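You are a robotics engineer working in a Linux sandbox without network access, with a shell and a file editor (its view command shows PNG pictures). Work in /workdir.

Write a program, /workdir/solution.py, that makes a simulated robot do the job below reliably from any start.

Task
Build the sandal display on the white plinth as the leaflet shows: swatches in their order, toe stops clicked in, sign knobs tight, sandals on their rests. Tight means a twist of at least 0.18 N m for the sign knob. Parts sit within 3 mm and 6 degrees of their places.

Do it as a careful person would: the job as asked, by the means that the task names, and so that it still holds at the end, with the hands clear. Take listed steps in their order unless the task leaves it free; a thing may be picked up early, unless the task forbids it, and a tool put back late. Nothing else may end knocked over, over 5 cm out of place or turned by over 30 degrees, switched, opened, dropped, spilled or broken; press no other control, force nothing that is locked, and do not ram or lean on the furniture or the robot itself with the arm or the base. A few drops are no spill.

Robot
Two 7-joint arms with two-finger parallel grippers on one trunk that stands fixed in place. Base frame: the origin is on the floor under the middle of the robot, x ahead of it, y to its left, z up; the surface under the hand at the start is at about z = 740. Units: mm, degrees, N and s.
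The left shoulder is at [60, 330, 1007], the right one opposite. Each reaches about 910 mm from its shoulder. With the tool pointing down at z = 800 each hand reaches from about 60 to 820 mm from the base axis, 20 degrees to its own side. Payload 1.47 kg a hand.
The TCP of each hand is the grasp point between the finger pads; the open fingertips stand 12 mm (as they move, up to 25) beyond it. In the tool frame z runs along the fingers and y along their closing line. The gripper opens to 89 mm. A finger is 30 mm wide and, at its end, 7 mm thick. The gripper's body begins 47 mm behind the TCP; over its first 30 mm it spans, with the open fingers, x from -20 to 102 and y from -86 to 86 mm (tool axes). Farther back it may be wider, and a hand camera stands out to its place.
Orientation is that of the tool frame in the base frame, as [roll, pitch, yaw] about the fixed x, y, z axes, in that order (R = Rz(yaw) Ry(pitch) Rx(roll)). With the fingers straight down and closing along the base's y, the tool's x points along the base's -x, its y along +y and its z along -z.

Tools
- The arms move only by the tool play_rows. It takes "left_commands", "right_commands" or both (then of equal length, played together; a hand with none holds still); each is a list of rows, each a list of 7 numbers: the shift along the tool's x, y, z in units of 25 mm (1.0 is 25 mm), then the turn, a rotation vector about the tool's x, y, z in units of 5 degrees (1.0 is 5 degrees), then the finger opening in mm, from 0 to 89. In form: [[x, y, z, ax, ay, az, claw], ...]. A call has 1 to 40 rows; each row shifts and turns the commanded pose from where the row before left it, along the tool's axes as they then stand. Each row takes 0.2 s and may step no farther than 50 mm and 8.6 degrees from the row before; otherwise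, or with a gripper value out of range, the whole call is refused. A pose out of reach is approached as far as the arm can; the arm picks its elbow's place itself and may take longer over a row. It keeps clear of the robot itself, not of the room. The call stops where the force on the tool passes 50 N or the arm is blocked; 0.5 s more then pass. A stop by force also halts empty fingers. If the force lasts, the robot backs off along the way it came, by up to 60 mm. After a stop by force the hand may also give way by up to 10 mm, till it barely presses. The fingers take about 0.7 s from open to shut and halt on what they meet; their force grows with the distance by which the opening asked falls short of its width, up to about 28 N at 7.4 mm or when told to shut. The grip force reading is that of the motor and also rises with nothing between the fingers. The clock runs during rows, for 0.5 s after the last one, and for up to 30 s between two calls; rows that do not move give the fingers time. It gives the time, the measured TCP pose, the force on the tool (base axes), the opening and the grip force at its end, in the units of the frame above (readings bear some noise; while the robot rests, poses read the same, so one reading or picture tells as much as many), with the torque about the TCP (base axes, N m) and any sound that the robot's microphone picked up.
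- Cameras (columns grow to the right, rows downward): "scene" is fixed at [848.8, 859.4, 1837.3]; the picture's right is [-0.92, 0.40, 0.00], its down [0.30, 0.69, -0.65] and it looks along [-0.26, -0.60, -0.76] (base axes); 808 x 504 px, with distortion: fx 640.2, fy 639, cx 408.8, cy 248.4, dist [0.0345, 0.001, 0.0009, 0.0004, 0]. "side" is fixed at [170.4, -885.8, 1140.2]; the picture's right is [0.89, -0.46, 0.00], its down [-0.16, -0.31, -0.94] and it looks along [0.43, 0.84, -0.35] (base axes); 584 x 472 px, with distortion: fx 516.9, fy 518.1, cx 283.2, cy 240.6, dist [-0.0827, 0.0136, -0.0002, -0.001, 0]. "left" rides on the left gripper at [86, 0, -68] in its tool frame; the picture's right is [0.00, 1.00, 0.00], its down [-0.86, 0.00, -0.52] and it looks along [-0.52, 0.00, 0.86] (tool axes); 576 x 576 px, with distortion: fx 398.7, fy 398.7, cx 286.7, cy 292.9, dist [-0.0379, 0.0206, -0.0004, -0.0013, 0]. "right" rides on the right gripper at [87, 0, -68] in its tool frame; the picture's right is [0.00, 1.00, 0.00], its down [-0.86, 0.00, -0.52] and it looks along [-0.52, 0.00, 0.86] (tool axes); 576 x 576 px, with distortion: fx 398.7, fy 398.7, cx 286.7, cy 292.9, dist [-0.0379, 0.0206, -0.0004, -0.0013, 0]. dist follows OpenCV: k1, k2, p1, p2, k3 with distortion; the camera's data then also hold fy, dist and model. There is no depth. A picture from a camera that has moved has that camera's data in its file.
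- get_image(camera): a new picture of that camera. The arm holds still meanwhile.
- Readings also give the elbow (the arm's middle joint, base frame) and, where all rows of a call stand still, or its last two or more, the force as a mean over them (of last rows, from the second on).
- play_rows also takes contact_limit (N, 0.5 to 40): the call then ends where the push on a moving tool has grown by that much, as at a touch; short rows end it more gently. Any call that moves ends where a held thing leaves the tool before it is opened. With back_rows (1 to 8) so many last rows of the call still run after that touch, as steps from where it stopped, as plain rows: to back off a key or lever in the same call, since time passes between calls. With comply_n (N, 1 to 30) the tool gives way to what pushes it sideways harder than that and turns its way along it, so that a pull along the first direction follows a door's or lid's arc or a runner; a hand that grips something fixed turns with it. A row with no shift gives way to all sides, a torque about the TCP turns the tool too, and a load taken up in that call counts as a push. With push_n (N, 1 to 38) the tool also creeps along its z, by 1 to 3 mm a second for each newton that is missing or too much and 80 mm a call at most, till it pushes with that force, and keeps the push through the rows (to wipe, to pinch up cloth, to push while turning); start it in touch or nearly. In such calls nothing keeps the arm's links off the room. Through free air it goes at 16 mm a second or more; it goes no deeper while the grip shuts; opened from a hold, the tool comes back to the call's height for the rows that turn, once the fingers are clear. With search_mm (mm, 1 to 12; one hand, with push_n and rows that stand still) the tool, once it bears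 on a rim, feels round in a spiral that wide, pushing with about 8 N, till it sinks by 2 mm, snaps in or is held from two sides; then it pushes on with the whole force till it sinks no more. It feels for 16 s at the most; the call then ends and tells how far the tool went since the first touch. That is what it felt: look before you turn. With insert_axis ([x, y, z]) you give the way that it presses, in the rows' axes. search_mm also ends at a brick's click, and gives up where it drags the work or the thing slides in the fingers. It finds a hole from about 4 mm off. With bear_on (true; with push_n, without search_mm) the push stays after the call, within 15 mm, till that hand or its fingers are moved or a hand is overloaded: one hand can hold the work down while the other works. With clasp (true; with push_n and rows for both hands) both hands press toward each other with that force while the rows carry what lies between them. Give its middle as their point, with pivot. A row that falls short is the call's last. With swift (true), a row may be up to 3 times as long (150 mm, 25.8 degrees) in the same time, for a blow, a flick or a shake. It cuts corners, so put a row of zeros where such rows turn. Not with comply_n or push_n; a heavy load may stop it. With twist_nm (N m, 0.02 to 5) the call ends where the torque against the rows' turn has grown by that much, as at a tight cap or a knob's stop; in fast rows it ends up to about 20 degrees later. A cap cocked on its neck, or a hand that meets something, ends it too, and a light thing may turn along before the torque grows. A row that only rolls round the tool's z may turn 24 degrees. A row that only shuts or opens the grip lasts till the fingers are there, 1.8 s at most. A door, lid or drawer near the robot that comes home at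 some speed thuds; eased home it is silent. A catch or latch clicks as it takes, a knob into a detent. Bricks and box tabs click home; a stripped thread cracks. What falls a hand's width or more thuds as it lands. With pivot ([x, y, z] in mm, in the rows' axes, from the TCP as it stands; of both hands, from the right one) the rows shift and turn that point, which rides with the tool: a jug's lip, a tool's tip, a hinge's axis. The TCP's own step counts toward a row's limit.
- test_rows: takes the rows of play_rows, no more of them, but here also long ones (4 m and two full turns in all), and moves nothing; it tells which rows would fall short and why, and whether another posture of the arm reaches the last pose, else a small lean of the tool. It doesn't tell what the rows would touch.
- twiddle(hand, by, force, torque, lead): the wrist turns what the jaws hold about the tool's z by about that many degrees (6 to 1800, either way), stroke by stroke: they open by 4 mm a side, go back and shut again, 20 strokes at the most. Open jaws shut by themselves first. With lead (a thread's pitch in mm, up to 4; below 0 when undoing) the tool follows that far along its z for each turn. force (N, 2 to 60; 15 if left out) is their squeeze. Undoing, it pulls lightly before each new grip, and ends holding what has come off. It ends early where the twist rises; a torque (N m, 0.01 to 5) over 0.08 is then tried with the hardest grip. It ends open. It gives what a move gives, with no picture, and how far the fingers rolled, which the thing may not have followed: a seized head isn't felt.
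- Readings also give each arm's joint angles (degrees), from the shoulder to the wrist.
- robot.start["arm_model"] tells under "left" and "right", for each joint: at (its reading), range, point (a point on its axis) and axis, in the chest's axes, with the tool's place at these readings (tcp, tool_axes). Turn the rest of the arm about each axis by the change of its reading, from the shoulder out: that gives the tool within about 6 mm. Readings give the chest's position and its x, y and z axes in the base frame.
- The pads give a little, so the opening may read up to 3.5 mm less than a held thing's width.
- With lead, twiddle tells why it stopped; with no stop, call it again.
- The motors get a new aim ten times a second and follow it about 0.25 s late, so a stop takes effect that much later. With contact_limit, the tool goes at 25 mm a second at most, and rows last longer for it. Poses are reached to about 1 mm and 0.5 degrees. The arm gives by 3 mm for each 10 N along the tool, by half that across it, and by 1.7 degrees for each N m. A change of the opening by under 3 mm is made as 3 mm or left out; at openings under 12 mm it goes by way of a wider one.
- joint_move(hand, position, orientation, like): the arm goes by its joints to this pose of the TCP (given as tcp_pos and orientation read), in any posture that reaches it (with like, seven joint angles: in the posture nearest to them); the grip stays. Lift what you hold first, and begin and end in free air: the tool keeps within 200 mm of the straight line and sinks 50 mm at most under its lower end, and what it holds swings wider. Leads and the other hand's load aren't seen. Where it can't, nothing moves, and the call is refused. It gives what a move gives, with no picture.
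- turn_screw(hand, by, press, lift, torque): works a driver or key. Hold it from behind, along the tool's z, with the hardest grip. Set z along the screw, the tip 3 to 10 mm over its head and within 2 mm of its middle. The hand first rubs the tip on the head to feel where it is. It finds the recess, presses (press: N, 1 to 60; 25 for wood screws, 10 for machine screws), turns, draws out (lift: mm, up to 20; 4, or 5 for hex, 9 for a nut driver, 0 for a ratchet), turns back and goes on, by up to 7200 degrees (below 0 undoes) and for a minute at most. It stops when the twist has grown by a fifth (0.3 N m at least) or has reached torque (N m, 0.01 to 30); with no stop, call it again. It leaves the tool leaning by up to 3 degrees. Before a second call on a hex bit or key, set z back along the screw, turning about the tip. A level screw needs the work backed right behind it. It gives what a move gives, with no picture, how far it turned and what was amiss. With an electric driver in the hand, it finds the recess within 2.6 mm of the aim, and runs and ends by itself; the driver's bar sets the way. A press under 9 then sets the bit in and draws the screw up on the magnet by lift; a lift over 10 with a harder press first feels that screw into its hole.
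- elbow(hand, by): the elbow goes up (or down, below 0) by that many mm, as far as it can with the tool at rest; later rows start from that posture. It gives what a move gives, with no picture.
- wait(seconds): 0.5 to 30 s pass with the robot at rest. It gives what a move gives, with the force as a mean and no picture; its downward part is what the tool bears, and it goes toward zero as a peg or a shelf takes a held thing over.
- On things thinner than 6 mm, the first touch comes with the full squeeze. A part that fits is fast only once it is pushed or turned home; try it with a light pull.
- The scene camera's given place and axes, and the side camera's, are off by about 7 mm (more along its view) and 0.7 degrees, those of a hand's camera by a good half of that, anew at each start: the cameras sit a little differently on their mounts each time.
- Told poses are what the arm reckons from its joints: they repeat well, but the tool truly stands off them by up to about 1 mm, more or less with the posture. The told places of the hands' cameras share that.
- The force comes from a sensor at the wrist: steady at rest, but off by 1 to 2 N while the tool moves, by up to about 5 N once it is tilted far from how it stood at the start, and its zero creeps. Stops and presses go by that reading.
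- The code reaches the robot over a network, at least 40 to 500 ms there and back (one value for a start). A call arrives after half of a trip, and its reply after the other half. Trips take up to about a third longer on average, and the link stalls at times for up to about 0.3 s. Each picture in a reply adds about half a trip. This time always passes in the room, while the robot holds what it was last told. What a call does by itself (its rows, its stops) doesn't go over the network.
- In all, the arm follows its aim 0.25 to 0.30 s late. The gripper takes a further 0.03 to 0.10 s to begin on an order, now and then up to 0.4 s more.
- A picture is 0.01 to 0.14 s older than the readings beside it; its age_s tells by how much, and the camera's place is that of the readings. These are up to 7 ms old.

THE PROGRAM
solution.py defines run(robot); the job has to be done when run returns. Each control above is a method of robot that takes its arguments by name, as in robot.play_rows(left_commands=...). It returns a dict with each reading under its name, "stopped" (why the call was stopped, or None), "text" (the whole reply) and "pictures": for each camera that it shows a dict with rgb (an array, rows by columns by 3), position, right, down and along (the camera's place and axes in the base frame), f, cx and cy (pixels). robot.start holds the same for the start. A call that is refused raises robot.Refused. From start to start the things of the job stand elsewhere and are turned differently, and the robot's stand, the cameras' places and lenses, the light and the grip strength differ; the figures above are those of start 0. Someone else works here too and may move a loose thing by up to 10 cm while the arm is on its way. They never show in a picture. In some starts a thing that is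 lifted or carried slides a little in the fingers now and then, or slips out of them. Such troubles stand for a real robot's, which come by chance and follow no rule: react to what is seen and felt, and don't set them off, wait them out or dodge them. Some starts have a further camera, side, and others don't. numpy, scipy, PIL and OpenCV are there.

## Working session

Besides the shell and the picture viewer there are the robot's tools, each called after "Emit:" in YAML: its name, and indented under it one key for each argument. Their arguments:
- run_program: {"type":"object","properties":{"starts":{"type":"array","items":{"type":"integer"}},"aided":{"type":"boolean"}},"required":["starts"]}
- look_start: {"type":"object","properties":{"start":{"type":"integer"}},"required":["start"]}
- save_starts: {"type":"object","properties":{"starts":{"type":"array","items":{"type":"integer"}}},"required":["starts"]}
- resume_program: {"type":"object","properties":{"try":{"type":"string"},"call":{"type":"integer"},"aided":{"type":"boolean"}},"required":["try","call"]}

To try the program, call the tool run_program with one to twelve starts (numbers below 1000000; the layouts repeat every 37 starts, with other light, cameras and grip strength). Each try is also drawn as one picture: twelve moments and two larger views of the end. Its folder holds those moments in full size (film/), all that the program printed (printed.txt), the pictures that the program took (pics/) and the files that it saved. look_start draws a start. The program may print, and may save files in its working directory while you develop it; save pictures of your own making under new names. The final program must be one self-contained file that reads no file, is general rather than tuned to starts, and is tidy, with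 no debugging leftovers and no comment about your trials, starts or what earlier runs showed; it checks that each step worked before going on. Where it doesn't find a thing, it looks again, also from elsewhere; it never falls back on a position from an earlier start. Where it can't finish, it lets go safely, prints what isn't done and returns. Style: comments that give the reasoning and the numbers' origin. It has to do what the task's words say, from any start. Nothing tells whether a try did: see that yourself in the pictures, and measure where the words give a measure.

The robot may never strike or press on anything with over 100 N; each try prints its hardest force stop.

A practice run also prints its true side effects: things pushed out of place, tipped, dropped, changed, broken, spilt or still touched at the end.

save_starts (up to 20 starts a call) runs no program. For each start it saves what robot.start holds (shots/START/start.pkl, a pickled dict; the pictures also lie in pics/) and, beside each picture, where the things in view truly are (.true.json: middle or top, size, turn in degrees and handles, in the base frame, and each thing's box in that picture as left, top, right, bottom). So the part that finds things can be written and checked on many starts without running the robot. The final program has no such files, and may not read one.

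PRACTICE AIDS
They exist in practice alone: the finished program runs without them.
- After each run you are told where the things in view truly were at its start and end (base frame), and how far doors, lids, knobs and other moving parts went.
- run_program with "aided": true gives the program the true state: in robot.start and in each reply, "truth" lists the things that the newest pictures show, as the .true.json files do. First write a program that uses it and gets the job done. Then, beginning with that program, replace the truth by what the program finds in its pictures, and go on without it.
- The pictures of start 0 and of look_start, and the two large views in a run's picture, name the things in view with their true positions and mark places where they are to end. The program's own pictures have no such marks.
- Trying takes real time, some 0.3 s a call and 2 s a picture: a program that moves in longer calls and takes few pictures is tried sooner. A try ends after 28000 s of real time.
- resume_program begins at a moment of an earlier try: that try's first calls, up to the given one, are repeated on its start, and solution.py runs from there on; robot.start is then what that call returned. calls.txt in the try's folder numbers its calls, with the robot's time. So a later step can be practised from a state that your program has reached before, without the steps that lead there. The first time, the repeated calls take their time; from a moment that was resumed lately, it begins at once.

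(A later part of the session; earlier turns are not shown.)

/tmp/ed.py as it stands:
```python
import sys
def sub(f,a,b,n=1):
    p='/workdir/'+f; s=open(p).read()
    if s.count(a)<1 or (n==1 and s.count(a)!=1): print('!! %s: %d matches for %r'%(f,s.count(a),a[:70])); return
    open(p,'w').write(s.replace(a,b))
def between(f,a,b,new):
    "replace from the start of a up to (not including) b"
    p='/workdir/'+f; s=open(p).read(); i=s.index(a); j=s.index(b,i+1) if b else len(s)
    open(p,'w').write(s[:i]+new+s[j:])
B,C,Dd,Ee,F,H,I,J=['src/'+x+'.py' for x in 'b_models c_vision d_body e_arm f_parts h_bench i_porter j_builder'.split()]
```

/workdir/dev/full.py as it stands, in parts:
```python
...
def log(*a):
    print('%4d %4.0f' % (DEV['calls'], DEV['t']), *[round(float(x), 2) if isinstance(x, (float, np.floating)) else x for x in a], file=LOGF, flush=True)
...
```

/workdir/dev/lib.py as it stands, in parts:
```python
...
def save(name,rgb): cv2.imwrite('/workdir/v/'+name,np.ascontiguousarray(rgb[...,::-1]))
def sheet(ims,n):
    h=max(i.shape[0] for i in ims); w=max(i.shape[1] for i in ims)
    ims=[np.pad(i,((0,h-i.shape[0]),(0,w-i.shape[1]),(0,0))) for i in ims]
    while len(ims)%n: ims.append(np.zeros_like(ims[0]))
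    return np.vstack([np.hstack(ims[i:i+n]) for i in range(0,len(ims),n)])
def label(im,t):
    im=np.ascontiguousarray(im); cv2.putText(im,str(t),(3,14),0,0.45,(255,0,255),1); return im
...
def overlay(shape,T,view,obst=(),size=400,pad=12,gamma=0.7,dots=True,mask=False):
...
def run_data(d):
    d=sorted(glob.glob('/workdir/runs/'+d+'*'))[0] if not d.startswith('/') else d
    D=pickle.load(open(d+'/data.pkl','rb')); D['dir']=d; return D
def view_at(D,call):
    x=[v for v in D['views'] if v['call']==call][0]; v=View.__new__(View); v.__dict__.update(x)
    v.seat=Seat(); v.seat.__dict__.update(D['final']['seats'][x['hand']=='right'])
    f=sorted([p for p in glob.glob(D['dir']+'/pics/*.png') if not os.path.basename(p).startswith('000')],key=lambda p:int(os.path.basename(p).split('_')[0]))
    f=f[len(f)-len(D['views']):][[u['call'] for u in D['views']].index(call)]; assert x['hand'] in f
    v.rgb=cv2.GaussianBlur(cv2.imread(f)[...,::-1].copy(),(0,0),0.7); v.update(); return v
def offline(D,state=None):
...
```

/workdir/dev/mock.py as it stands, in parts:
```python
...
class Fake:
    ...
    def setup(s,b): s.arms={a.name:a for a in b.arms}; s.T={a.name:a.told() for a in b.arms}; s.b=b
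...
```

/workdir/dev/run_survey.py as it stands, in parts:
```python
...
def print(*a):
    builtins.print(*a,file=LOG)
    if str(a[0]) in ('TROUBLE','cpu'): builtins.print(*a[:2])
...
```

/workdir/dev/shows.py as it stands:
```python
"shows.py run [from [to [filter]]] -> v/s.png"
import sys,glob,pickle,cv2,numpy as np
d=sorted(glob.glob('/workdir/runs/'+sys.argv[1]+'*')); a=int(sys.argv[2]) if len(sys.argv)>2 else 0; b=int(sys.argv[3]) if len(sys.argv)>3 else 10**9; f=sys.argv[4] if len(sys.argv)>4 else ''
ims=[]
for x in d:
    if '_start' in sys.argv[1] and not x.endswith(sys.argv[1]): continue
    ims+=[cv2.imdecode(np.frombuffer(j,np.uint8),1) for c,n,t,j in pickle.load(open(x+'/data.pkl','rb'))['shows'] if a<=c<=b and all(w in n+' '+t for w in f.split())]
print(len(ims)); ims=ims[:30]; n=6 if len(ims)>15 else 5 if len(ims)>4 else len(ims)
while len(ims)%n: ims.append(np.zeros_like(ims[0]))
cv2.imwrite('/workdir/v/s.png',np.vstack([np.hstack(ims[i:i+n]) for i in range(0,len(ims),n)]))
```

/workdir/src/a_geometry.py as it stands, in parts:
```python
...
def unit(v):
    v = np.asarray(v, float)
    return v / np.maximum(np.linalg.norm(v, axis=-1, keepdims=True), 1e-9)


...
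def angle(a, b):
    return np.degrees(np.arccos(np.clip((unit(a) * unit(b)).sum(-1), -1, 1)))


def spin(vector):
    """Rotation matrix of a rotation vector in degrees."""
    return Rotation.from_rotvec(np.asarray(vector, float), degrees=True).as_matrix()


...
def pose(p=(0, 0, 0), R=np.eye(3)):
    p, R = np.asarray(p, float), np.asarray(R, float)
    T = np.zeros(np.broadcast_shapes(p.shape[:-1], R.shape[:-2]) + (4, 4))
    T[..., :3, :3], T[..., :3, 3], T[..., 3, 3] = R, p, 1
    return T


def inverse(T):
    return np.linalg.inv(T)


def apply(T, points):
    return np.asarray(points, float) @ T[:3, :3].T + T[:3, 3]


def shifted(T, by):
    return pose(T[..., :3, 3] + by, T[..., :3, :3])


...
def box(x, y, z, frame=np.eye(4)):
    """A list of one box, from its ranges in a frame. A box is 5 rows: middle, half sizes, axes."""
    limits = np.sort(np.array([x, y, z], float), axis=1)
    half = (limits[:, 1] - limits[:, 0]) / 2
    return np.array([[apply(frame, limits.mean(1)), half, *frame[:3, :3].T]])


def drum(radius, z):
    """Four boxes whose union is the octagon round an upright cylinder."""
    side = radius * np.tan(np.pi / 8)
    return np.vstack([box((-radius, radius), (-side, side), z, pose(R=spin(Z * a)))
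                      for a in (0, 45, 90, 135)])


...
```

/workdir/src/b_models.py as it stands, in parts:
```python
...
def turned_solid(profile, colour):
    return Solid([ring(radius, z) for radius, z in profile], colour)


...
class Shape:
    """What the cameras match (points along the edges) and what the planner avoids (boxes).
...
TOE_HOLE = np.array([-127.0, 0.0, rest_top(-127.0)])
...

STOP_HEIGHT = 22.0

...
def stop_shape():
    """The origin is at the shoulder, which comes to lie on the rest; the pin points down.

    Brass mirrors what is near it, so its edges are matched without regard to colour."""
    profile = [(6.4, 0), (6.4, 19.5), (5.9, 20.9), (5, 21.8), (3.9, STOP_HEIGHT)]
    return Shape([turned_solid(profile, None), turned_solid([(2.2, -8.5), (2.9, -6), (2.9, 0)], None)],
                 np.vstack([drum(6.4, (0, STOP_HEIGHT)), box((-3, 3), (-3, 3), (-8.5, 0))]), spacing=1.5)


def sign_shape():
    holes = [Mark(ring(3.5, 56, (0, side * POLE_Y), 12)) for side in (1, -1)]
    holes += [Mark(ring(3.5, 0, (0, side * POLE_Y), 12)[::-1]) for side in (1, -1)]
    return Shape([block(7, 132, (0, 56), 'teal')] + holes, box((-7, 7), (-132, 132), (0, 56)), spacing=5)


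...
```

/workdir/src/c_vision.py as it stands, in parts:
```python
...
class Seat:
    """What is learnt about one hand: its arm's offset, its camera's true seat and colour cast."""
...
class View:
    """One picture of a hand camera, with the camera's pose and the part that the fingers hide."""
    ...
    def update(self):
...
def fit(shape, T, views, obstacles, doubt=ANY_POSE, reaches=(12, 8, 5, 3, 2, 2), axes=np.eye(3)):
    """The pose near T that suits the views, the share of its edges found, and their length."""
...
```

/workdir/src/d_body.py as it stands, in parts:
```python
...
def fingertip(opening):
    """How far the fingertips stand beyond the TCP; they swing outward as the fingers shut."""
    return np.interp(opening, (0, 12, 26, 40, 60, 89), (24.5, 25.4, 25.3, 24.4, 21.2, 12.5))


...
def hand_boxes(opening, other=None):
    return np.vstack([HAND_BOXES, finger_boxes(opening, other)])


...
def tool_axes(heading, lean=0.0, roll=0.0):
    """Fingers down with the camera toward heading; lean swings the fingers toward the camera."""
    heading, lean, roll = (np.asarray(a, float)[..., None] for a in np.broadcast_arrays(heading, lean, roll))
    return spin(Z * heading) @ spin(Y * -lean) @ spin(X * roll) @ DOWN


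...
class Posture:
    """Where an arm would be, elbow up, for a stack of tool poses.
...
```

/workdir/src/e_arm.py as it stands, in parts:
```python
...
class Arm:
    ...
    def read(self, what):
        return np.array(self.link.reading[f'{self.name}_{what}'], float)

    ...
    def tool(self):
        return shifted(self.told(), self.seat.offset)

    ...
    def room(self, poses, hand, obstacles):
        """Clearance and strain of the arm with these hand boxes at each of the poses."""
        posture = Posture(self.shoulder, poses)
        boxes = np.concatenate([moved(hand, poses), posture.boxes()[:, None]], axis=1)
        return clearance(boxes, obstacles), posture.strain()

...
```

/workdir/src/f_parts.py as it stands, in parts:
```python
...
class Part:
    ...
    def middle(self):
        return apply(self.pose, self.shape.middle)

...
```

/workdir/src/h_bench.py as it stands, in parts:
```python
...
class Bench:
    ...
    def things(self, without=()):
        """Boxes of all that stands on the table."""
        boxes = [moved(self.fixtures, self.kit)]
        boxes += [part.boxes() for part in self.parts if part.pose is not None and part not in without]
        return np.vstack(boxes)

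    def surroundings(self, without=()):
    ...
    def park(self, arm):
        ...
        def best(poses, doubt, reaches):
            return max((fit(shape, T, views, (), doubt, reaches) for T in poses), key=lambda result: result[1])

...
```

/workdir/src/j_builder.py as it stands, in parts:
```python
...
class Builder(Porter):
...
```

View /workdir/v/s.png

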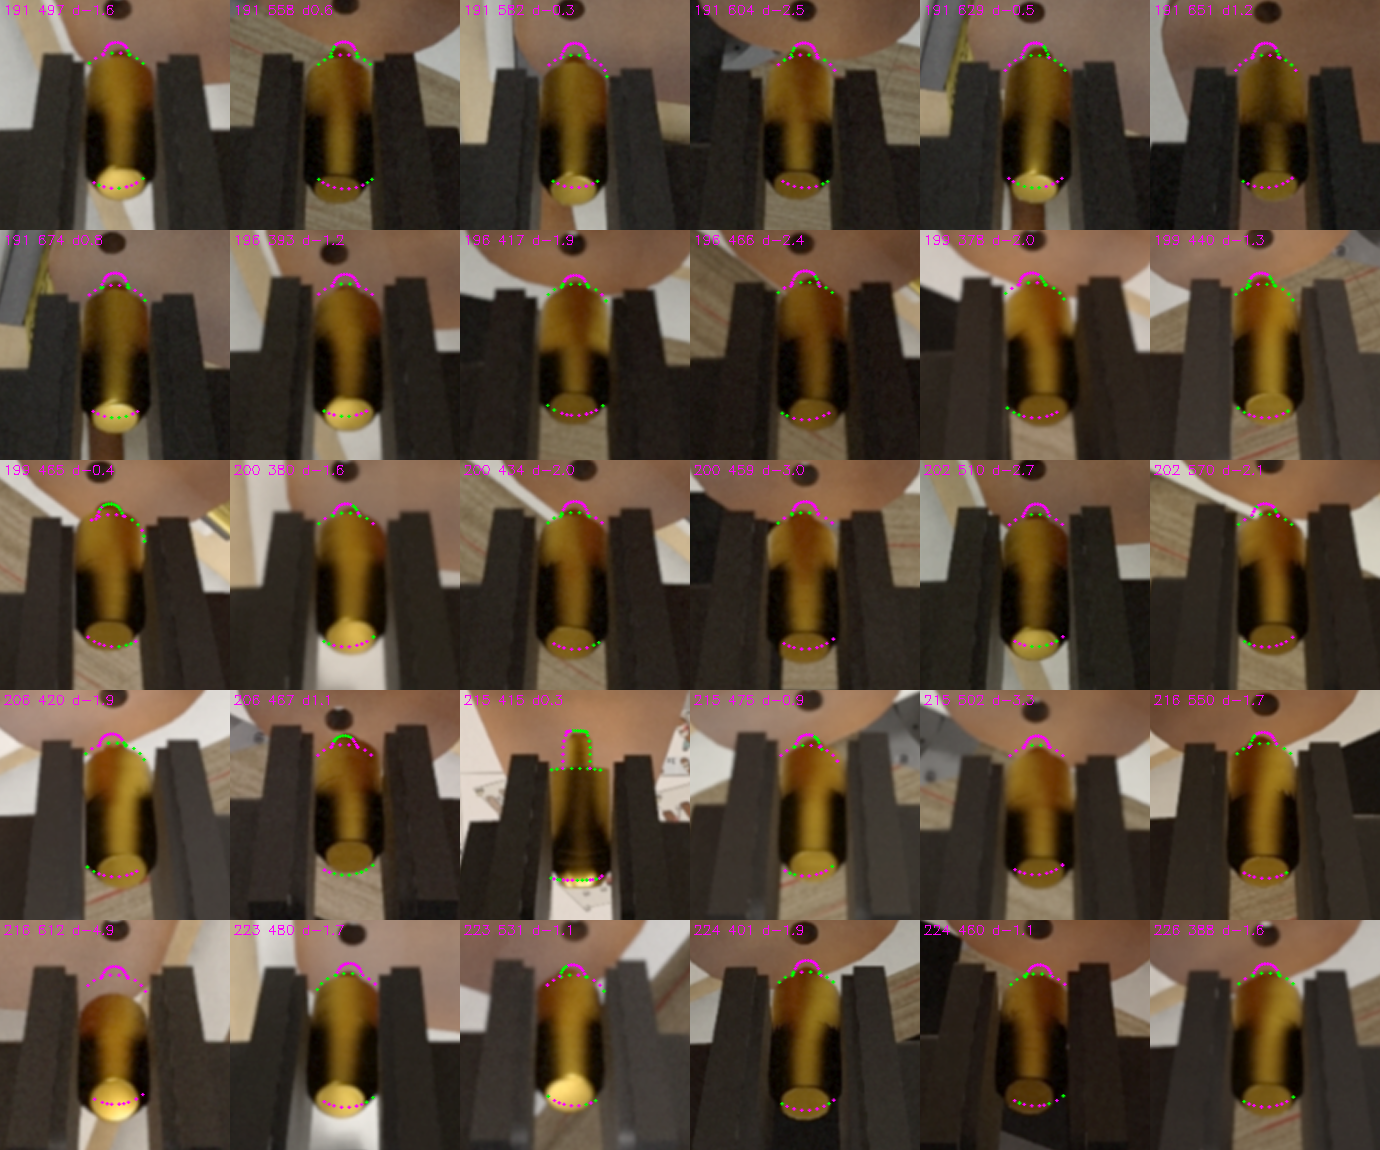

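```bash
cd /workdir; sed -n 1,100p src/b_models.py; cat > /tmp/held5.py <<'E'
exec(open('/tmp/held2.py').read().split('rows=[]')[0])
V=[]
for run,call,name,held,d in H:
    if 'stop' not in name or run[:3] not in('027','030') or call in (612,582): continue
    v=View.__new__(View); v.__dict__.update(d); s=Seat(); s.__dict__.update(d['seat']); v.seat=s; v.maps={}
    V.append((v,v.tool@held))
def shape(h,pin,rt,rp,c):
    profile=[(6.4,0),(6.4,h-c),(0.8*6.4+0.2*rt,h-0.44*c),(0.45*6.4+0.55*rt,h-0.08*c),(rt,h)]
    return Shape([turned_solid(profile,None),turned_solid([(rp,-pin),(2.9,-pin+2.5),(2.9,0)],None)],np.vstack([drum(6.4,(0,h)),box((-3,3),(-3,3),(-pin,0))]),spacing=1.5)
def score(p):
    sh=shape(*p); R=[fit(sh,T,[v],(),(0.7,0.3,0.5,0.3,0.7,0.3),(6,4,3,2,2),v.tool[:3,:3]) for v,T in V]
    return np.mean([r[1] for r in R]),np.mean([v.tool[:3,:3].T@(r[0]-T)[:3,3] for r,(v,T) in zip(R,V)],0)
p=np.array([22,8.5,3.9,2.2,2.5]); best=score(p); print(p,best)
for step in (1,0.5,0.25):
  for _ in range(2):
    for k in range(5):
        for s in (1,-1):
            while True:
                q=p.copy(); q[k]+=s*step*(1,1,.6,.5,1)[k]
                if q[2]>6.2 or q[3]>2.9 or q[3]<0.3 or q[4]<.3: break
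                r=score(q)
                if r[0]>best[0]+0.001: p,best=q,r
                else: break
  print(p,best,flush=True)
E
time python /tmp/held5.py
```

```text
# ----------------------------------------------------------------------------------------------
# Models of the kit. All sizes are the parts' own, measured in close-up pictures and by touch.
# A part's frame has its origin in the middle of its foot and z up, as it sits in the display.
# ----------------------------------------------------------------------------------------------


def ring(radius, z, at=(0, 0), count=24):
    a = np.arange(count) * 2 * np.pi / count
    return np.c_[at[0] + radius * np.cos(a), at[1] + radius * np.sin(a), np.full(count, z)]


def oblong(x, y, z, at=(0, 0)):
    """The corners, counter-clockwise, of a level rectangle with the half sizes x and y."""
    return np.array([[at[0] + i * x, at[1] + j * y, z] for i, j in ((1, -1), (1, 1), (-1, 1), (-1, -1))])


def hull_planes(points):
    return np.unique(ConvexHull(points).equations.round(4), axis=0)


class Solid:
    """A body stretched over a stack of outlines, as edges with the faces to either side."""

    def __init__(self, outlines, colour=None):
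        v = np.array(outlines, float)
        after = np.roll(v, -1, axis=1)
        side = unit(np.cross(after[1:] - v[:-1], v[1:] - after[:-1]))
        caps = [np.tile(unit(np.cross(v[k], after[k]).sum(0)) * sign, (1, v.shape[1], 1))
                for k, sign in ((0, -1), (-1, 1))]
        faces = np.vstack([caps[0], side, caps[1]])
        groups = ((v, v[:-1]), (after, v[1:]), (faces[:-1], side), (faces[1:], np.roll(side, 1, axis=1)))
        self.start, self.end, self.face_a, self.face_b = (np.vstack(g).reshape(-1, 3) for g in groups)
        self.sharp = angle(self.face_a, self.face_b) > 50
        self.colour, self.hole = colour, False
        self.planes = hull_planes(v.reshape(-1, 3))            # what lies behind these is hidden


class Band(Solid):
    """A strap: an arch between two outlines. It is open, so its rims count as outlines on its face."""

    def __init__(self, first, second, colour):
        super().__init__([first, second], colour)
        count = len(first)
        near, far = slice(0, count), slice(count, 2 * count)
        self.face_a[near], self.face_b[far] = self.face_b[near], self.face_a[far]
        self.start[far], self.end[far] = self.end[far].copy(), self.start[far].copy()
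        for name in ('start', 'end', 'face_a', 'face_b', 'sharp'):
            setattr(self, name, np.delete(getattr(self, name), [count - 1, 2 * count - 1], axis=0))


class Mark:
    """An outline on a face, counter-clockwise as seen from outside: a hole's rim, for one."""

    def __init__(self, outline, colour=None):
        self.start = np.array(outline, float)
        self.end = np.roll(self.start, -1, axis=0)
        self.face_a = self.face_b = np.tile(unit(np.cross(self.start, self.end).sum(0)), (len(self.start), 1))
        self.sharp = np.ones(len(self.start), bool)
        self.colour, self.hole, self.planes = colour, colour is None, None


def turned_solid(profile, colour):
    return Solid([ring(radius, z) for radius, z in profile], colour)


def block(x, y, z, colour=None, at=(0, 0)):
    return Solid([oblong(x, y, z[0], at), oblong(x, y, z[1], at)], colour)


class Shape:
    """What the cameras match (points along the edges) and what the planner avoids (boxes).

    Parts that come in pairs share one shape, which tells that either may stand in for the other."""

    def __init__(self, pieces, boxes, spacing=2.5):
        self.pieces, self.boxes = pieces, boxes
        rows = []
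        for index, piece in enumerate(pieces):
            for a, b, *faces, sharp in zip(piece.start, piece.end, piece.face_a, piece.face_b, piece.sharp):
                count = max(1, round(np.linalg.norm(b - a) / spacing))
                rows += [[*(a + (b - a) * (k + 0.5) / count), *((b - a) / count), *faces[0], *faces[1],
                          sharp, piece.hole, index] for k in range(count)]
        rows = np.array(rows)
        self.points, self.steps, self.face_a, self.face_b = np.split(rows[:, :12], 4, axis=1)
        self.sharp, self.hole, self.piece = rows[:, 12] > 0, rows[:, 13] > 0, rows[:, 14].astype(int)
        self.mark = self.sharp & (self.face_a == self.face_b).all(1)
        self.vertices = np.vstack([piece.start for piece in pieces])
        self.middle = (self.vertices.min(0) + self.vertices.max(0)) / 2
        self.size = np.ptp(self.vertices, axis=0)


# The kit's frame lies in the middle of the plinth's top, x away from the robot, y to its left.
BOARD_Z, TABLE_Z = -16.0, -25.0
BOARD_X, BOARD_Y = (-169.0, 189.0), (-439.0, 439.0)
WELLS = [(59.0 - 46 * k, 122.4) for k in range(5)]            # from far to near
RECESS = (-132.0, -114.3)
POST_Y, POLE_X, POLE_Y = 50.0, 138.5, 118.0
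RACK_Y, PEG_Y = 410.0, 325.0
SEAT_DEPTH = 8.0                                              # of the wells and the recess

[22.   8.5  3.9  2.2  2.5] (np.float64(0.3803852664670481), array([-0.37,  0.03, -0.18]))
[24.   6.5  3.3  2.7  6.5] (np.float64(0.6011567076902943), array([-0.26,  0.13, -0.17]))
[24.   6.5  3.3  2.7  6.5] (np.float64(0.6011567076902943), array([-0.26,  0.13, -0.17]))
[24.25  6.25  3.15  2.7   6.5 ] (np.float64(0.6107073125473915), array([-0.21,  0.13, -0.11]))
real	0m14.573s
user	0m14.481s
sys	0m0.256s
```

```bash
cd /workdir; cat > /tmp/held6.py <<'E'
exec(open('/tmp/held5.py').read().split('def score')[0])
ims=[]
side=sorted(V,key=lambda e:abs(unit(e[0].eye-e[1][:3,3])@e[1][:3,2]))
print([round(angle(v.eye-T[:3,3],T[:3,2])) for v,T in side])
for v,T in side[:2]+side[-2:]:
    ims.append(overlay(shape(22,8.5,3.9,2.2,2.5),T,v,size=340,pad=20,dots=False))
for p in ((22,8.5,3.9,2.2,2.5),(24,6.5,3.3,2.7,6.5)):
  for v,T in side[:2]+side[-2:]:
    sh=shape(*p); F,s,_=fit(sh,T,[v],(),(0.7,0.3,0.5,0.3,0.7,0.3),(6,4,3,2,2),v.tool[:3,:3])
    ims.append(label(overlay(sh,F,v,size=340,pad=20),'%.2f %s'%(s,v.tool[:3,:3].T@(F-T)[:3,3])))
save('s.png',sheet(ims,4))
E
python /tmp/held6.py; grep -h "confirm.*toe stop" runs/030_*/log.txt | cut -c1-120 | head -30
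```

```text
[84, 57, 44, 44, 43, 43, 43, 42, 42, 42, 42, 42, 42, 42, 41, 41, 41, 41, 41, 41, 41, 41, 41, 40, 40, 40, 39, 39, 39, 39, 39, 39, 39, 39]
 470  823 confirm left toe stop 0.8 146.32 [-0.1 -1.1  0.1] [ 0.3  0.1 -0. ]
 490  849 confirm left toe stop 0.68 143.99 [-0.2  1.8 -0.2] [-0.4 -0.2 -0.3]
 524  917 confirm right toe stop 0.74 140.57 [ 0.6  0.2 -0. ] [-0.1  0.2  0.1]
 564  967 confirm right toe stop 0.74 138.33 [ 0.2 -1.6 -0.1] [ 0.6 -0.3  0.3]
 394  684 confirm left toe stop 0.8 157.27 [ 0.1 -0.6  0. ] [-0.  -0.2 -0. ]
 417  714 confirm left toe stop 0.77 155.14 [ 0.6 -1.  -0. ] [ 0.6 -0.6  0.2]
 453  782 confirm right toe stop 0.76 140.78 [ 1.  -0.7 -0. ] [-0.2 -0.1 -0.1]
 467  802 confirm right toe stop 0.79 140.3 [ 0.7  0.8 -0. ] [-0.6 -0.4 -0.3]
 381  616 confirm left toe stop 0.78 144.86 [-3.1 -1.3  0.1] [ 0.1 -0.   0.1]
 398  636 confirm left toe stop 0.76 144.72 [ 0.9 -1.4 -0.1] [ 0.5 -0.5  0.2]
 432  694 confirm right toe stop 0.73 157.83 [-0.3 -1.3  0.2] [ 0.1 -0.   0. ]
 449  715 confirm right toe stop 0.29 150.59 [-0.8 -0.6  0.1] [-0.  -0.1  0. ]
 539  752 confirm left toe stop 0.76 146.32 [-0.6 -0.5  0. ] [-0.1  0.   0. ]
 557  771 confirm left toe stop 0.72 143.29 [ 0.7 -0.2 -0.1] [ 0.6 -0.2  0.2]
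 424  664 confirm left toe stop 0.8 155.18 [ 0.3 -0.1  0.1] [ 0.4 -0.1  0. ]
 443  685 confirm left toe stop 0.7 153.7 [-0.8  1.6 -0.2] [-0.2 -0.1 -0.1]
 479  745 confirm right toe stop 0.71 156.26 [ 0.9 -0.3 -0.1] [-0.3 -0.1  0.1]
 496  765 confirm right toe stop 0.72 152.69 [ 0.6  1.3 -0.1] [-0.8 -0.  -0.3]
 416  664 confirm left toe stop 0.79 144.9 [ 0.2 -0.4  0.1] [ 0.4 -0.1  0. ]
 433  683 confirm left toe stop 0.77 142.64 [-0.   1.  -0.1] [-0.2 -0.3 -0.1]
 465  740 confirm right toe stop 0.74 143.81 [ 1.  -1.1 -0.1] [-0.2 -0.1 -0.1]
 499  777 confirm right toe stop 0.71 144.07 [ 0.1  1.2 -0.1] [-0.7 -0.2 -0.3]
```

View /workdir/v/s.png

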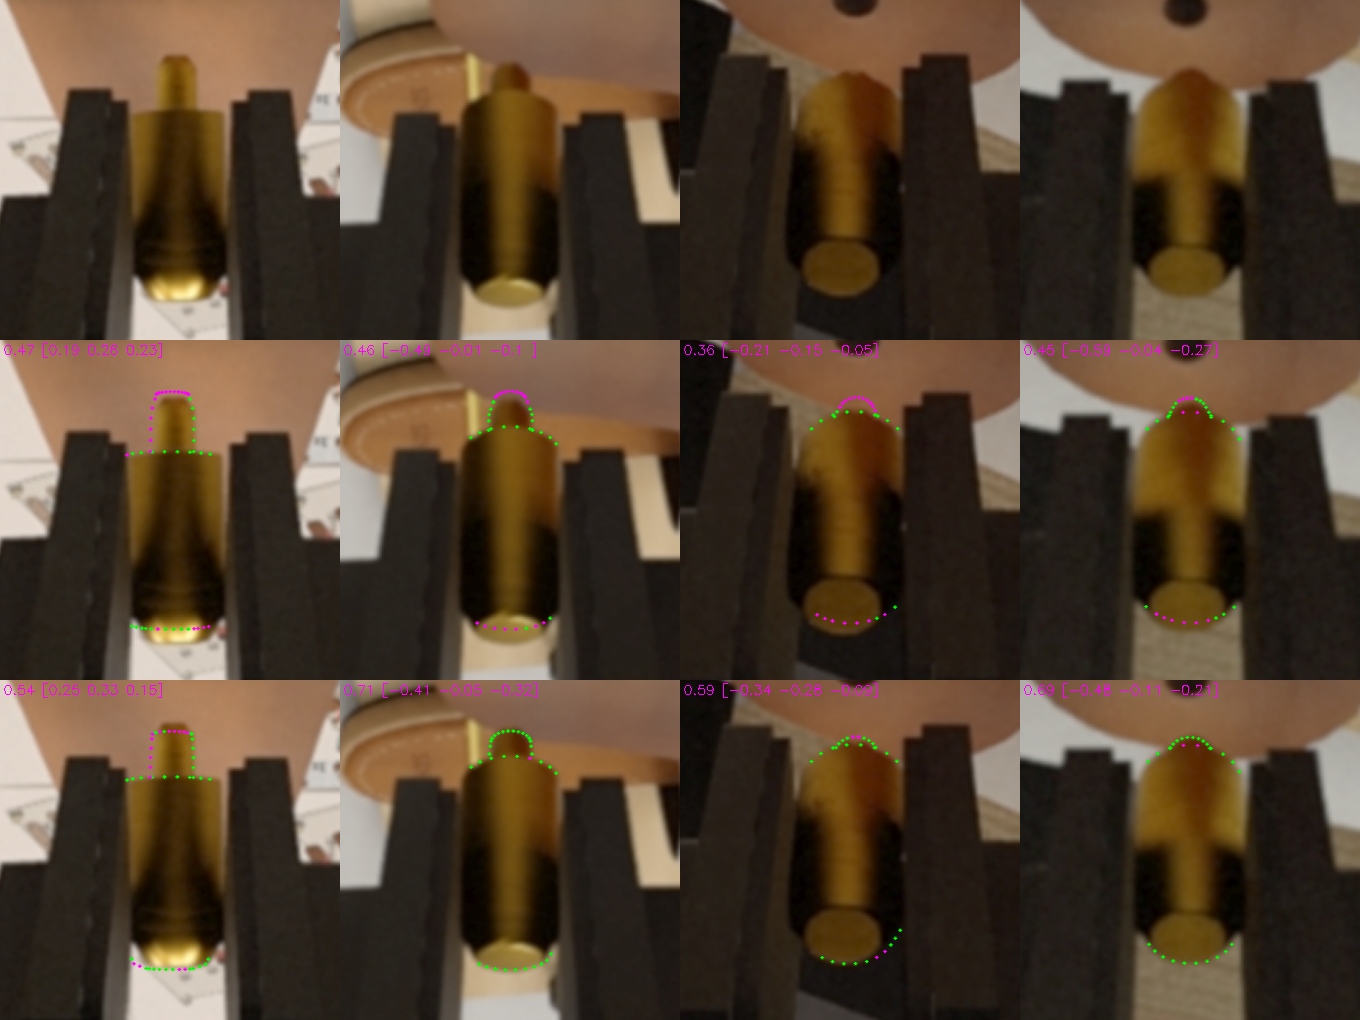

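```bash
cd /workdir; cat > /tmp/held7.py <<'E'
exec(open('/tmp/held5.py').read().split('def shape')[0])
import re
W=[]
for d in sorted(glob.glob('/workdir/runs/030_*')+glob.glob('/workdir/runs/027_*')):
    D=run_data(d); L=open(d+'/log.txt').read().split('\n'); seen=set()
    for l in L:
        m=re.match(r'\s*(\d+)\s+\d+ confirm (left|right) toe stop',l)
        if m and m[2] not in seen:
            seen.add(m[2]); k=12+(m[2]=='right')
            if k not in D['states']: continue
            v=view_at(D,int(m[1])); bb=offline(D,k); p=bb.stops[1 if m[2]=='left' else -1]; ob=bb.things([p])
            T,s,_=fit(p.shape,p.pose,[v],ob,(2,2,0.01,1,1,2)); 
            if s>0.6: W.append((v,T,ob))
print(len(V),len(W))
def shape(R,h,c,rt,pin,r1,rp,t):
    return Shape([turned_solid([(R,0),(R,h-c),(rt,h)],None),turned_solid([(rp,-pin),(r1,-pin+t),(r1,0)],None)],np.vstack([drum(6.4,(0,h)),box((-3,3),(-3,3),(-pin,0))]),spacing=1.5)
def score(p):
    sh=shape(*p[:8]); R=[fit(sh,T,[v],(),(0.7,0.3,0.5,0.3,0.7,0.3),(6,4,3,2,2),v.tool[:3,:3]) for v,T in V]
    S=[fit(sh,shifted(T,Z*p[8]),[v],ob,(2,2,0.01,1,1,2),(5,3,2,2)) for v,T,ob in W]
    a,c=np.mean([r[1] for r in R]),np.mean([r[1] for r in S])
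    return a+c+0.1*R[[round(angle(v.eye-T[:3,3],T[:3,2])) for v,T in V].index(84)][1],a,c,np.mean([v.tool[:3,:3].T@(r[0]-T)[:3,3] for r,(v,T) in zip(R,V)],0)
p=np.array([6.4,24,4,4.2,8,2.5,1.8,1.2,0]); best=score(p); print(p,best)
for step in (1,0.5,0.25):
  for _ in range(2):
    for k in range(8):
        for s in (1,-1):
            while True:
                q=p.copy(); q[k]+=s*step*(.2,1,1,.5,1,.2,.5,.5,1)[k]
                if q[3]>q[0]-.2 or q[6]>q[5]-.1 or q[7]<.3 or q[2]<.3: break
                r=score(q)
                if r[0]>best[0]+0.002: p,best=q,r
                else: break
  print(p,best,flush=True)
E
time python /tmp/held7.py; grep -h "  press" runs/030_*/log.txt | cut -c1-160
```

```text
34 27
[ 6.4 24.   4.   4.2  8.   2.5  1.8  1.2  0. ] (np.float64(1.4057338503130694), np.float64(0.6002063570775471), np.float64(0.7466651631116579), array([-0.3 ,  0.14, -0.15]))
[ 6.4 24.   4.   3.7  8.   2.5  1.8  1.2  0. ] (np.float64(1.4302807416297925), np.float64(0.5894851141064397), np.float64(0.7795512804000198), array([-0.3 ,  0.14, -0.3 ]))
[ 6.4  24.5   4.5   3.7   7.5   2.7   1.8   1.45  0.  ] (np.float64(1.4613694444511174), np.float64(0.626948840475266), np.float64(0.7808200142197029), array([-0.19,  0.13, -0.12]))
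[ 6.4  24.5   4.5   3.83  7.5   2.7   1.8   1.45  0.  ] (np.float64(1.4716822663514282), np.float64(0.6402439595490704), np.float64(0.7771518285077237), array([-0.2 ,  0.13, -0.09]))
 511  893   press [21.  22.9] [array([ 0.4,  0.6, -5.3]), array([-0. , -0.9,  0.9])] 1 0.0
 582  999   press [22.9 24.3] [array([ 1.1,  0.7, -5.9]), array([-0. , -1.6,  1.5])] 1 0.0
 437  752   press [27.8 29.4] [array([ 0.1, -1.2, -7.2]), array([-0.3,  0.9,  1.5])] 1 0.0
 491  849   press [14.5 16.1] [array([ 0.8, -1.3, -4.9]), array([0.4, 0.9, 0.7])] 1 0.0
 418  670   press [21.3 21.8] [array([ 0.6, -0.8, -6.1]), array([-0.6,  1.4,  1.7])] 1 0.0
 464  722   press [14.1 15.4] [array([ 0.2, -1.1, -5.4]), array([0.2, 0.3, 1. ])] 1 0.0
 513  794   press [18.3 18.5] [array([ 0.6,  0.7, -6.4]), array([-0.2, -1.3,  2.3])] 1 0.0
 450  715   press [15.1 15.4] [array([ 0.5, -0.8, -5. ]), array([0.1, 0.6, 0.5])] 1 0.0
 521  811   press [22.6 24.2] [array([ 0.9, -0.1, -6.2]), array([-0.3, -1.2,  1.8])] 1 0.0
real	0m59.964s
user	0m59.042s
sys	0m1.092s
```

```bash
cd /workdir; cat > /tmp/e1.py <<'E'
exec(open('/tmp/ed.py').read())
sub(B,"STOP_HEIGHT = 22.0","STOP_HEIGHT = 24.4")
between(B,"    profile = [(6.4, 0), (6.4, 19.5)","def sign_shape",'''    profiles = [(6.4, 0), (6.4, 20), (3.8, STOP_HEIGHT)], [(1.8, -7.8), (2.7, -6.2), (2.7, 0)]
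    return Shape([turned_solid(profile, None) for profile in profiles],
                 np.vstack([drum(6.4, (0, STOP_HEIGHT)), box((-3, 3), (-3, 3), (-7.8, 0))]), spacing=1.5)


''')
E
python /tmp/e1.py; cat > /tmp/held8.py <<'E'
exec(open('/workdir/dev/lib.py').read())
import re
for d in sorted(glob.glob('/workdir/runs/030_*')+glob.glob('/workdir/runs/027_*')):
    D=run_data(d); L=open(d+'/log.txt').read().split('\n'); prev=''
    for l in L:
        m=re.match(r'\s*(\d+)\s+\d+ confirm (left|right) toe stop',l)
        if m and 'seated' in prev:
            k=12+(m[2]=='right'); side=1 if m[2]=='left' else -1
            v=view_at(D,int(m[1])); bb=offline(D,k); p=bb.stops[side]; r=bb.rests[side]; p.pose=None
            B,sb,_=fit(r.shape,r.pose,[v],bb.things([r]),(1.5,1.5,.3,1,0.7,5))
            T,s,_=fit(p.shape,B@pose(TOE_HOLE+Z*2),[v],(),(0.05,0.05,3,.3,.3,2),(8,5,3,2,2))
            print(d[-3:],m[1],round(sb,2),round(s,2),apply(inverse(B),T[:3,3])-TOE_HOLE,'|',prev[10:70])
        if l.strip() and '>' not in l: prev=l
E
python /tmp/held8.py; grep -h "  toe \|  touch.* of 4.5" runs/030_start226/log.txt | cut -c1-140
```

```text
191 505 0.8 0.71 [-0.12 -0.04  0.75] |   seated -0.8 [-0.4 -0.9 -0.9] [0.1 0.  0. ]
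191 566 0.76 0.49 [-0.01  0.02  2.01] |   seated -0.1 [-0.4 -0.3 -0.1] [-0.1  0.2  0.7]
191 587 0.81 0.72 [-0.17 -0.05  0.25] |   seated -0.1 [-0.5  0.3 -0.2] [0.8 0.4 0.4]
191 612 0.84 0.77 [0.01 0.   2.26] |   seated 0.4 [-0.6 -0.2  0.4] [0.6 0.4 0.4]
191 635 0.81 0.71 [-0.19 -0.06 -0.02] |   seated 0.2 [-0.   0.1  0.2] [0.4 0.2 0.4]
191 656 0.84 0.74 [-0.12 -0.    0.64] |   seated 0.7 [-0.5  0.1  0.7] [ 0.2  0.  -0.1]
191 682 0.82 0.8 [-0.21 -0.06 -0.37] |   seated -0.4 [-0.6  0.3 -0.4] [0.4 0.2 0.1]
196 401 0.81 0.39 [-0.14 -0.02  0.54] |   seated 0.3 [-0.2  0.1  0.3] [-2.   0.3  0.4]
196 425 0.79 0.73 [0.06 0.02 2.84] |   seated -0.6 [-0.8  0.5 -0.7] [-0.5  0.2 -0.1]
196 474 0.8 0.18 [0.32 0.11 5.82] |   seated 0.1 [-0.4  0.6  0.1] [-1.3 -0.5  1. ]
199 383 0.71 0.49 [-0.07  0.    1.35] |   seated -0.4 [-0.2  0.1 -0.5] [ 0.3 -0.3  0. ]
199 448 0.68 0.31 [ 0.01 -0.02  2.17] |   seated -0.7 [-0.5  0.2 -0.7] [-1.3  0.7  0.4]
199 470 0.76 0.33 [-0.11 -0.04  0.69] |   seated 0.1 [-0.9 -0.1 -0. ] [-0.1  0.6 -0.6]
200 388 0.78 0.7 [-0.23 -0.06 -0.43] |   seated -0.3 [-1.   0.5 -0.4] [ 0.5  0.5 -0.8]
200 442 0.73 0.36 [-0.15 -0.03  0.38] |   seated -0.7 [-0.4 -0.1 -0.7] [ 0.5 -0.8 -0.1]
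200 467 0.77 0.78 [0.04 0.   2.5 ] |   seated -0.2 [ 0.1 -0.1 -0.2] [-0.1 -0.8 -0.5]
202 518 0.83 0.59 [-0.18 -0.03  0.22] |   seated 0.4 [ 0.4 -0.   0.4] [ 0.1 -0.6 -0.1]
202 578 0.8 0.39 [-0.11 -0.01  0.78] |   seated 0.2 [ 0.  -0.8  0.2] [-3.3  0.   1.2]
206 428 0.76 0.55 [ 0.   -0.02  2.15] |   seated -0.6 [ 0.6  0.2 -0.6] [0.5 0.5 0.1]
206 475 0.85 0.13 [-0.15 -0.03  0.28] |   seated 0.0 [-0.6  0.3 -0. ] [-0.4  0.   2.8]
215 423 0.78 0.62 [-0.13 -0.02  0.64] |   seated -1.0 [-0.4  0.4 -1. ] [-2.7  1.1  1.6]
215 483 0.66 0.33 [-0.13  0.02  0.51] |   seated -0.2 [ 0.3 -0.  -0.2] [0.1 0.2 1.3]
215 510 0.79 0.62 [-0.02  0.01  1.9 ] |   seated -0.1 [-0.6 -0.3 -0.2] [0.4 0.3 1.5]
216 558 0.78 0.42 [-0.09 -0.    1.06] |   seated -0.8 [-0.2  0.  -0.8] [-2.2 -0.3  1.2]
216 620 0.72 0.19 [ 0.59 -0.09  9.37] |   seated 0.3 [-0.  -0.4  0.3] [-0.4 -0.9  0.9]
223 490 0.82 0.66 [-0.22 -0.05 -0.35] |   seated 0.0 [ 0.3 -0.   0. ] [ 0.1  0.1 -0.3]
223 564 0.75 0.52 [-0.21  0.03 -0.2 ] |   seated 0.3 [-1.7 -0.   0.1] [-0.4  0.5  0.2]
224 417 0.73 0.42 [-0.09  0.    1.2 ] |   seated -1.1 [ 0.5 -0.  -1.1] [-0.1 -0.4 -0.2]
224 467 0.79 0.5 [-0.06  0.01  1.45] |   seated -0.4 [ 0.3  0.4 -0.3] [-0.9  0.2 -0.3]
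226 398 0.76 0.43 [-0.07 -0.01  1.35] |   seated -1.0 [ 0.2 -0.4 -0.9] [ 1.8 -0.6  0.6]
226 449 0.84 0.25 [0.16 0.03 3.84] |   seated 0.7 [-0.2 -0.3  0.7] [1.  0.  0.7]
229 557 0.73 0.54 [ 0.   -0.02  2.15] |   seated -0.0 [ 0.1  0.3 -0. ] [ 0.2 -0.3  0. ]
245 443 0.8 0.61 [-0.22 -0.04 -0.29] |   seated -1.0 [-0.4 -0.2 -1.1] [ 0.3  0.3 -0.8]
245 496 0.75 0.37 [-0.12 -0.01  0.7 ] |   seated -0.7 [-0.  -0.2 -0.7] [ 0.   0.3 -0.4]
255 433 0.85 0.72 [-0.14 -0.03  0.67] |   seated 0.1 [-0.4 -0.1  0.1] [0.2 0.  0.6]
255 499 0.76 0.37 [-0.03  0.01  1.76] |   seated -0.3 [-0.7  0.8 -0.4] [-0.9 -0.1 -1.6]
 393  631   toe 0.77 [-0.  -0.4 -0.3]
 394  633   touch -1.0 of 4.5 [ 0.2 -0.4 -0.9] [ 1.8 -0.6  0.6]
 395  633   toe 0.73 [ 0.2 -0.4 -1. ]
 444  710   toe 0.83 [ 0.1 -0.2 -0.2]
 445  712   touch 0.7 of 4.5 [-0.2 -0.3  0.7] [1.  0.  0.7]
 446  712   toe 0.79 [ 0.2  0.6 -1.5]
```

```bash
cd /workdir; sed -n 100,135p src/b_models.py; grep -n "red swatch\|TROUBLE\|kit" runs/030_start257/log.txt | cut -c1-200 | head; python dev/shows.py 030_start257 100 130 red
```

```text
TABLE_TOP = box((-197, 560), (-900, 472), (-55, TABLE_Z))


def plinth_shape():
    pieces = [block(155, 145, (BOARD_Z, 0), 'white'), Mark(oblong(12.4, 25.4, 0, RECESS))]
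    pieces += [Mark(ring(13.4, 0, well)) for well in WELLS]
    for side in (1, -1):
        pieces += [Mark(oblong(8.3, 8.3, 22.5, (0, side * POST_Y))),
                   Mark(oblong(6.3, 6.3, 27, (POLE_X, side * POLE_Y)))]
    return Shape(pieces, box((-155, 155), (-145, 145), (-40, 0)), spacing=4)


def fixture_boxes():
    """Table, board, plinth with its sockets, and the racks and stands that the parts come in."""
    boxes = [box((-600, 900), (-1200, 1200), (-100, TABLE_Z)), box(BOARD_X, BOARD_Y, (-40, BOARD_Z)),
             box((-155, 155), (-145, 145), (-40, 0)),
             box((143.5, 151), (240, 369), (-40, -2)), box((166, 173.5), (240, 369), (-40, -2)),
             box((-157, -133), (378, 436), (-40, -2))]
    for side in (1, -1):
        for x, y, half, top in ((0, POST_Y, 12, 22.5), (POLE_X, POLE_Y, 10, 27),
                                (-9.5, PEG_Y, 14, -4), (-9.5, PEG_Y, 4.5, 12)):
            boxes.append(box((x - half, x + half), (side * y - half, side * y + half), (-40, top)))
        boxes.append(box((-59, 99), (side * RACK_Y - 16, side * RACK_Y + 16), (-40, 6)))
    return np.vstack(boxes)


def floor_height(x, y):
    """Height of table, board or plinth at places in the kit's frame."""
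    on_board = (x > BOARD_X[0]) & (x < BOARD_X[1]) & (y > BOARD_Y[0]) & (y < BOARD_Y[1])
    return np.select([(np.abs(x) < 155) & (np.abs(y) < 145), on_board], [0.0, BOARD_Z], TABLE_Z)


def swatch_shape(colour):
    """A drum with a chamfered foot and a domed top."""
2:  72  107 kit [595.2 -54.  764.2] 0.02 [764.2, 764.648] [array([1. , 0. , 0.2]), array([-1. , -0. , -0.2])]
6:  72  107 spot red swatch 0.85 (array([ 112.1, -403.6,   -2.9]), 1.1, 5.2, '{err [ 0.4  0.5 -0.1] tilt 1/0 yaw 5/22}')
30: 114  200 examine red swatch [('red swatch', 0.86, 2), ('red swatch', 0.85, 2)]
32: 114  200 located red swatch (array([ 112.1, -403.7,   -3.6]), 2.0, 7.0, '{err [ 0.4  0.4 -0.8] tilt 2/0 yaw 7/22}')
33: 114  200 miss red swatch 535.4 -8.1 1.9 {err [ 0.4  0.4 -0.8] tilt 2/0 yaw 7/22}
34: 114  200 plan red swatch right 27.1 grip 26 [-13.7   0.   36.2] 5 open 42.0 headings 167 168 way False
35: 114  200 TROUBLE no grip brings the red swatch to its place
36: 114  200 miss red swatch 535.4 -8.1 1.9 {err [ 0.4  0.4 -0.8] tilt 2/0 yaw 7/22}
37: 114  200 plan red swatch right 27.1 grip 26 [-13.7   0.   36.2] 5 open 42.0 headings 167 168 way False
38: 114  200 TROUBLE no grip brings the red swatch to its place
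2
```

View /workdir/v/s.png

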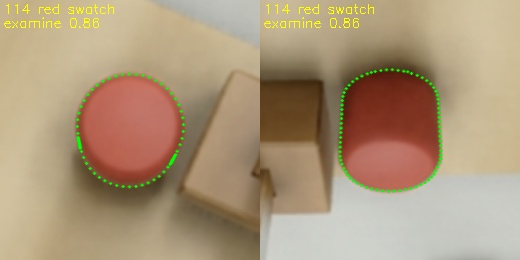

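```bash
cd /workdir; cat > dev/remock.py <<'E'
"the kinematic mock in a state saved by a run"
NOMAIN=1
exec(open('/workdir/dev/mock.py').read())
def remock(run,state=None):
    D=run_data(run); f=Fake(0); f.start=dict(D['start']); f.r=dict(f.start); b=Builder(f); f.setup(b)
    s=D['final'] if state is None else D['states'][state]
    b.kit,b.leaflet,b.unseen,b.order=s['kit'],s['leaflet'],s['unseen'],s['order']
    for p in b.parts: p.__dict__.update(s['parts'][p.name])
    for a in b.arms: b.park(a)
    return f,b
E
cat > /tmp/t1.py <<'E'
exec(open('/workdir/dev/remock.py').read())
f,b=remock('030_start257'); p=b.swatches['red']; p.sure=True
print(b.order, [ (q.name,apply(inverse(b.kit),q.middle()).round()) for q in b.parts if q.pose is not None and np.linalg.norm(q.middle()-p.middle())<150])
arm=b.right; ob=b.surroundings([p])
res=[]
for hd in range(0,360,15):
  for lean in range(-40,41,5):
    for roll in (0,10,-10,20,-20):
      for off in (0,6,-6,11,-11):
        ax=tool_axes(hd,lean,roll); tip=p.pose[:3,3]+Z*(11+abs(np.sin(np.radians(roll)))*8)+spin(Z*hd)@X*off
        res.append((hd,lean,roll,off,pose(tip-fingertip(26)*ax[:,2],ax)))
T=np.array([r[4] for r in res]); g,s=arm.room(T,hand_boxes(26,34),ob); P=Posture(arm.shoulder,T)
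ok=(g>1.8)&np.isfinite(s)
for k in np.nonzero(ok)[0][np.argsort(s[ok])][:40]: print(res[k][:4],round(g[k],1),round(s[k],2),round(P.stretch[k]),round(P.roll[k]))
print(ok.sum(), sorted(set(r[0] for r,o in zip(res,ok) if o and r[2]==0)))
E
V=1 python /tmp/t1.py
```

```text
['blue', 'red', 'green', 'black', 'yellow'] [('red swatch', array([ 112., -404.,   -4.])), ('green swatch', array([ 204., -292.,  -12.])), ('long post', array([  20., -410.,   38.])), ('right toe stop', array([ -35., -410.,   14.])), ('right sign pole', array([  75., -410.,   89.]))]
(0, -5, -20, 6) 3.7 0.03 601 -3
(15, -10, -20, 11) 2.2 0.05 602 11
(0, -5, -20, 11) 4.7 0.14 606 -3
(345, 0, -20, 11) 2.8 0.18 608 -18
(15, -15, -20, 11) 2.4 0.52 623 13
(345, -5, -10, 11) 3.4 0.53 624 -10
(0, -10, -20, 6) 3.5 0.54 624 -1
(0, -10, -20, 11) 3.5 0.64 629 0
(345, -5, -20, 11) 4.3 0.68 630 -15
(165, 0, 20, -11) 2.8 0.73 608 162
(0, -5, 20, 6) 3.3 0.81 636 20
(15, 0, 20, 11) 2.1 0.9 641 35
(15, -15, -10, 11) 4.9 0.91 641 19
(0, -5, 20, 11) 4.1 0.91 641 20
(180, 5, 20, -6) 3.7 0.95 601 177
(30, -5, 10, 11) 2.8 0.95 643 42
(210, 5, -10, -11) 2.9 0.95 643 -138
(195, 0, -20, -11) 2.1 1.03 641 -145
(180, 5, 20, -11) 4.7 1.06 606 177
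(165, 5, 10, -11) 3.4 1.29 624 170
(180, 5, -20, -6) 2.1 1.3 636 -160
(165, 5, 20, -11) 4.3 1.31 630 165
(180, 5, -20, -11) 2.5 1.42 641 -160
(180, 10, 20, -6) 3.5 1.52 624 179
(180, 10, 20, -11) 3.5 1.64 629 180
25 []
```

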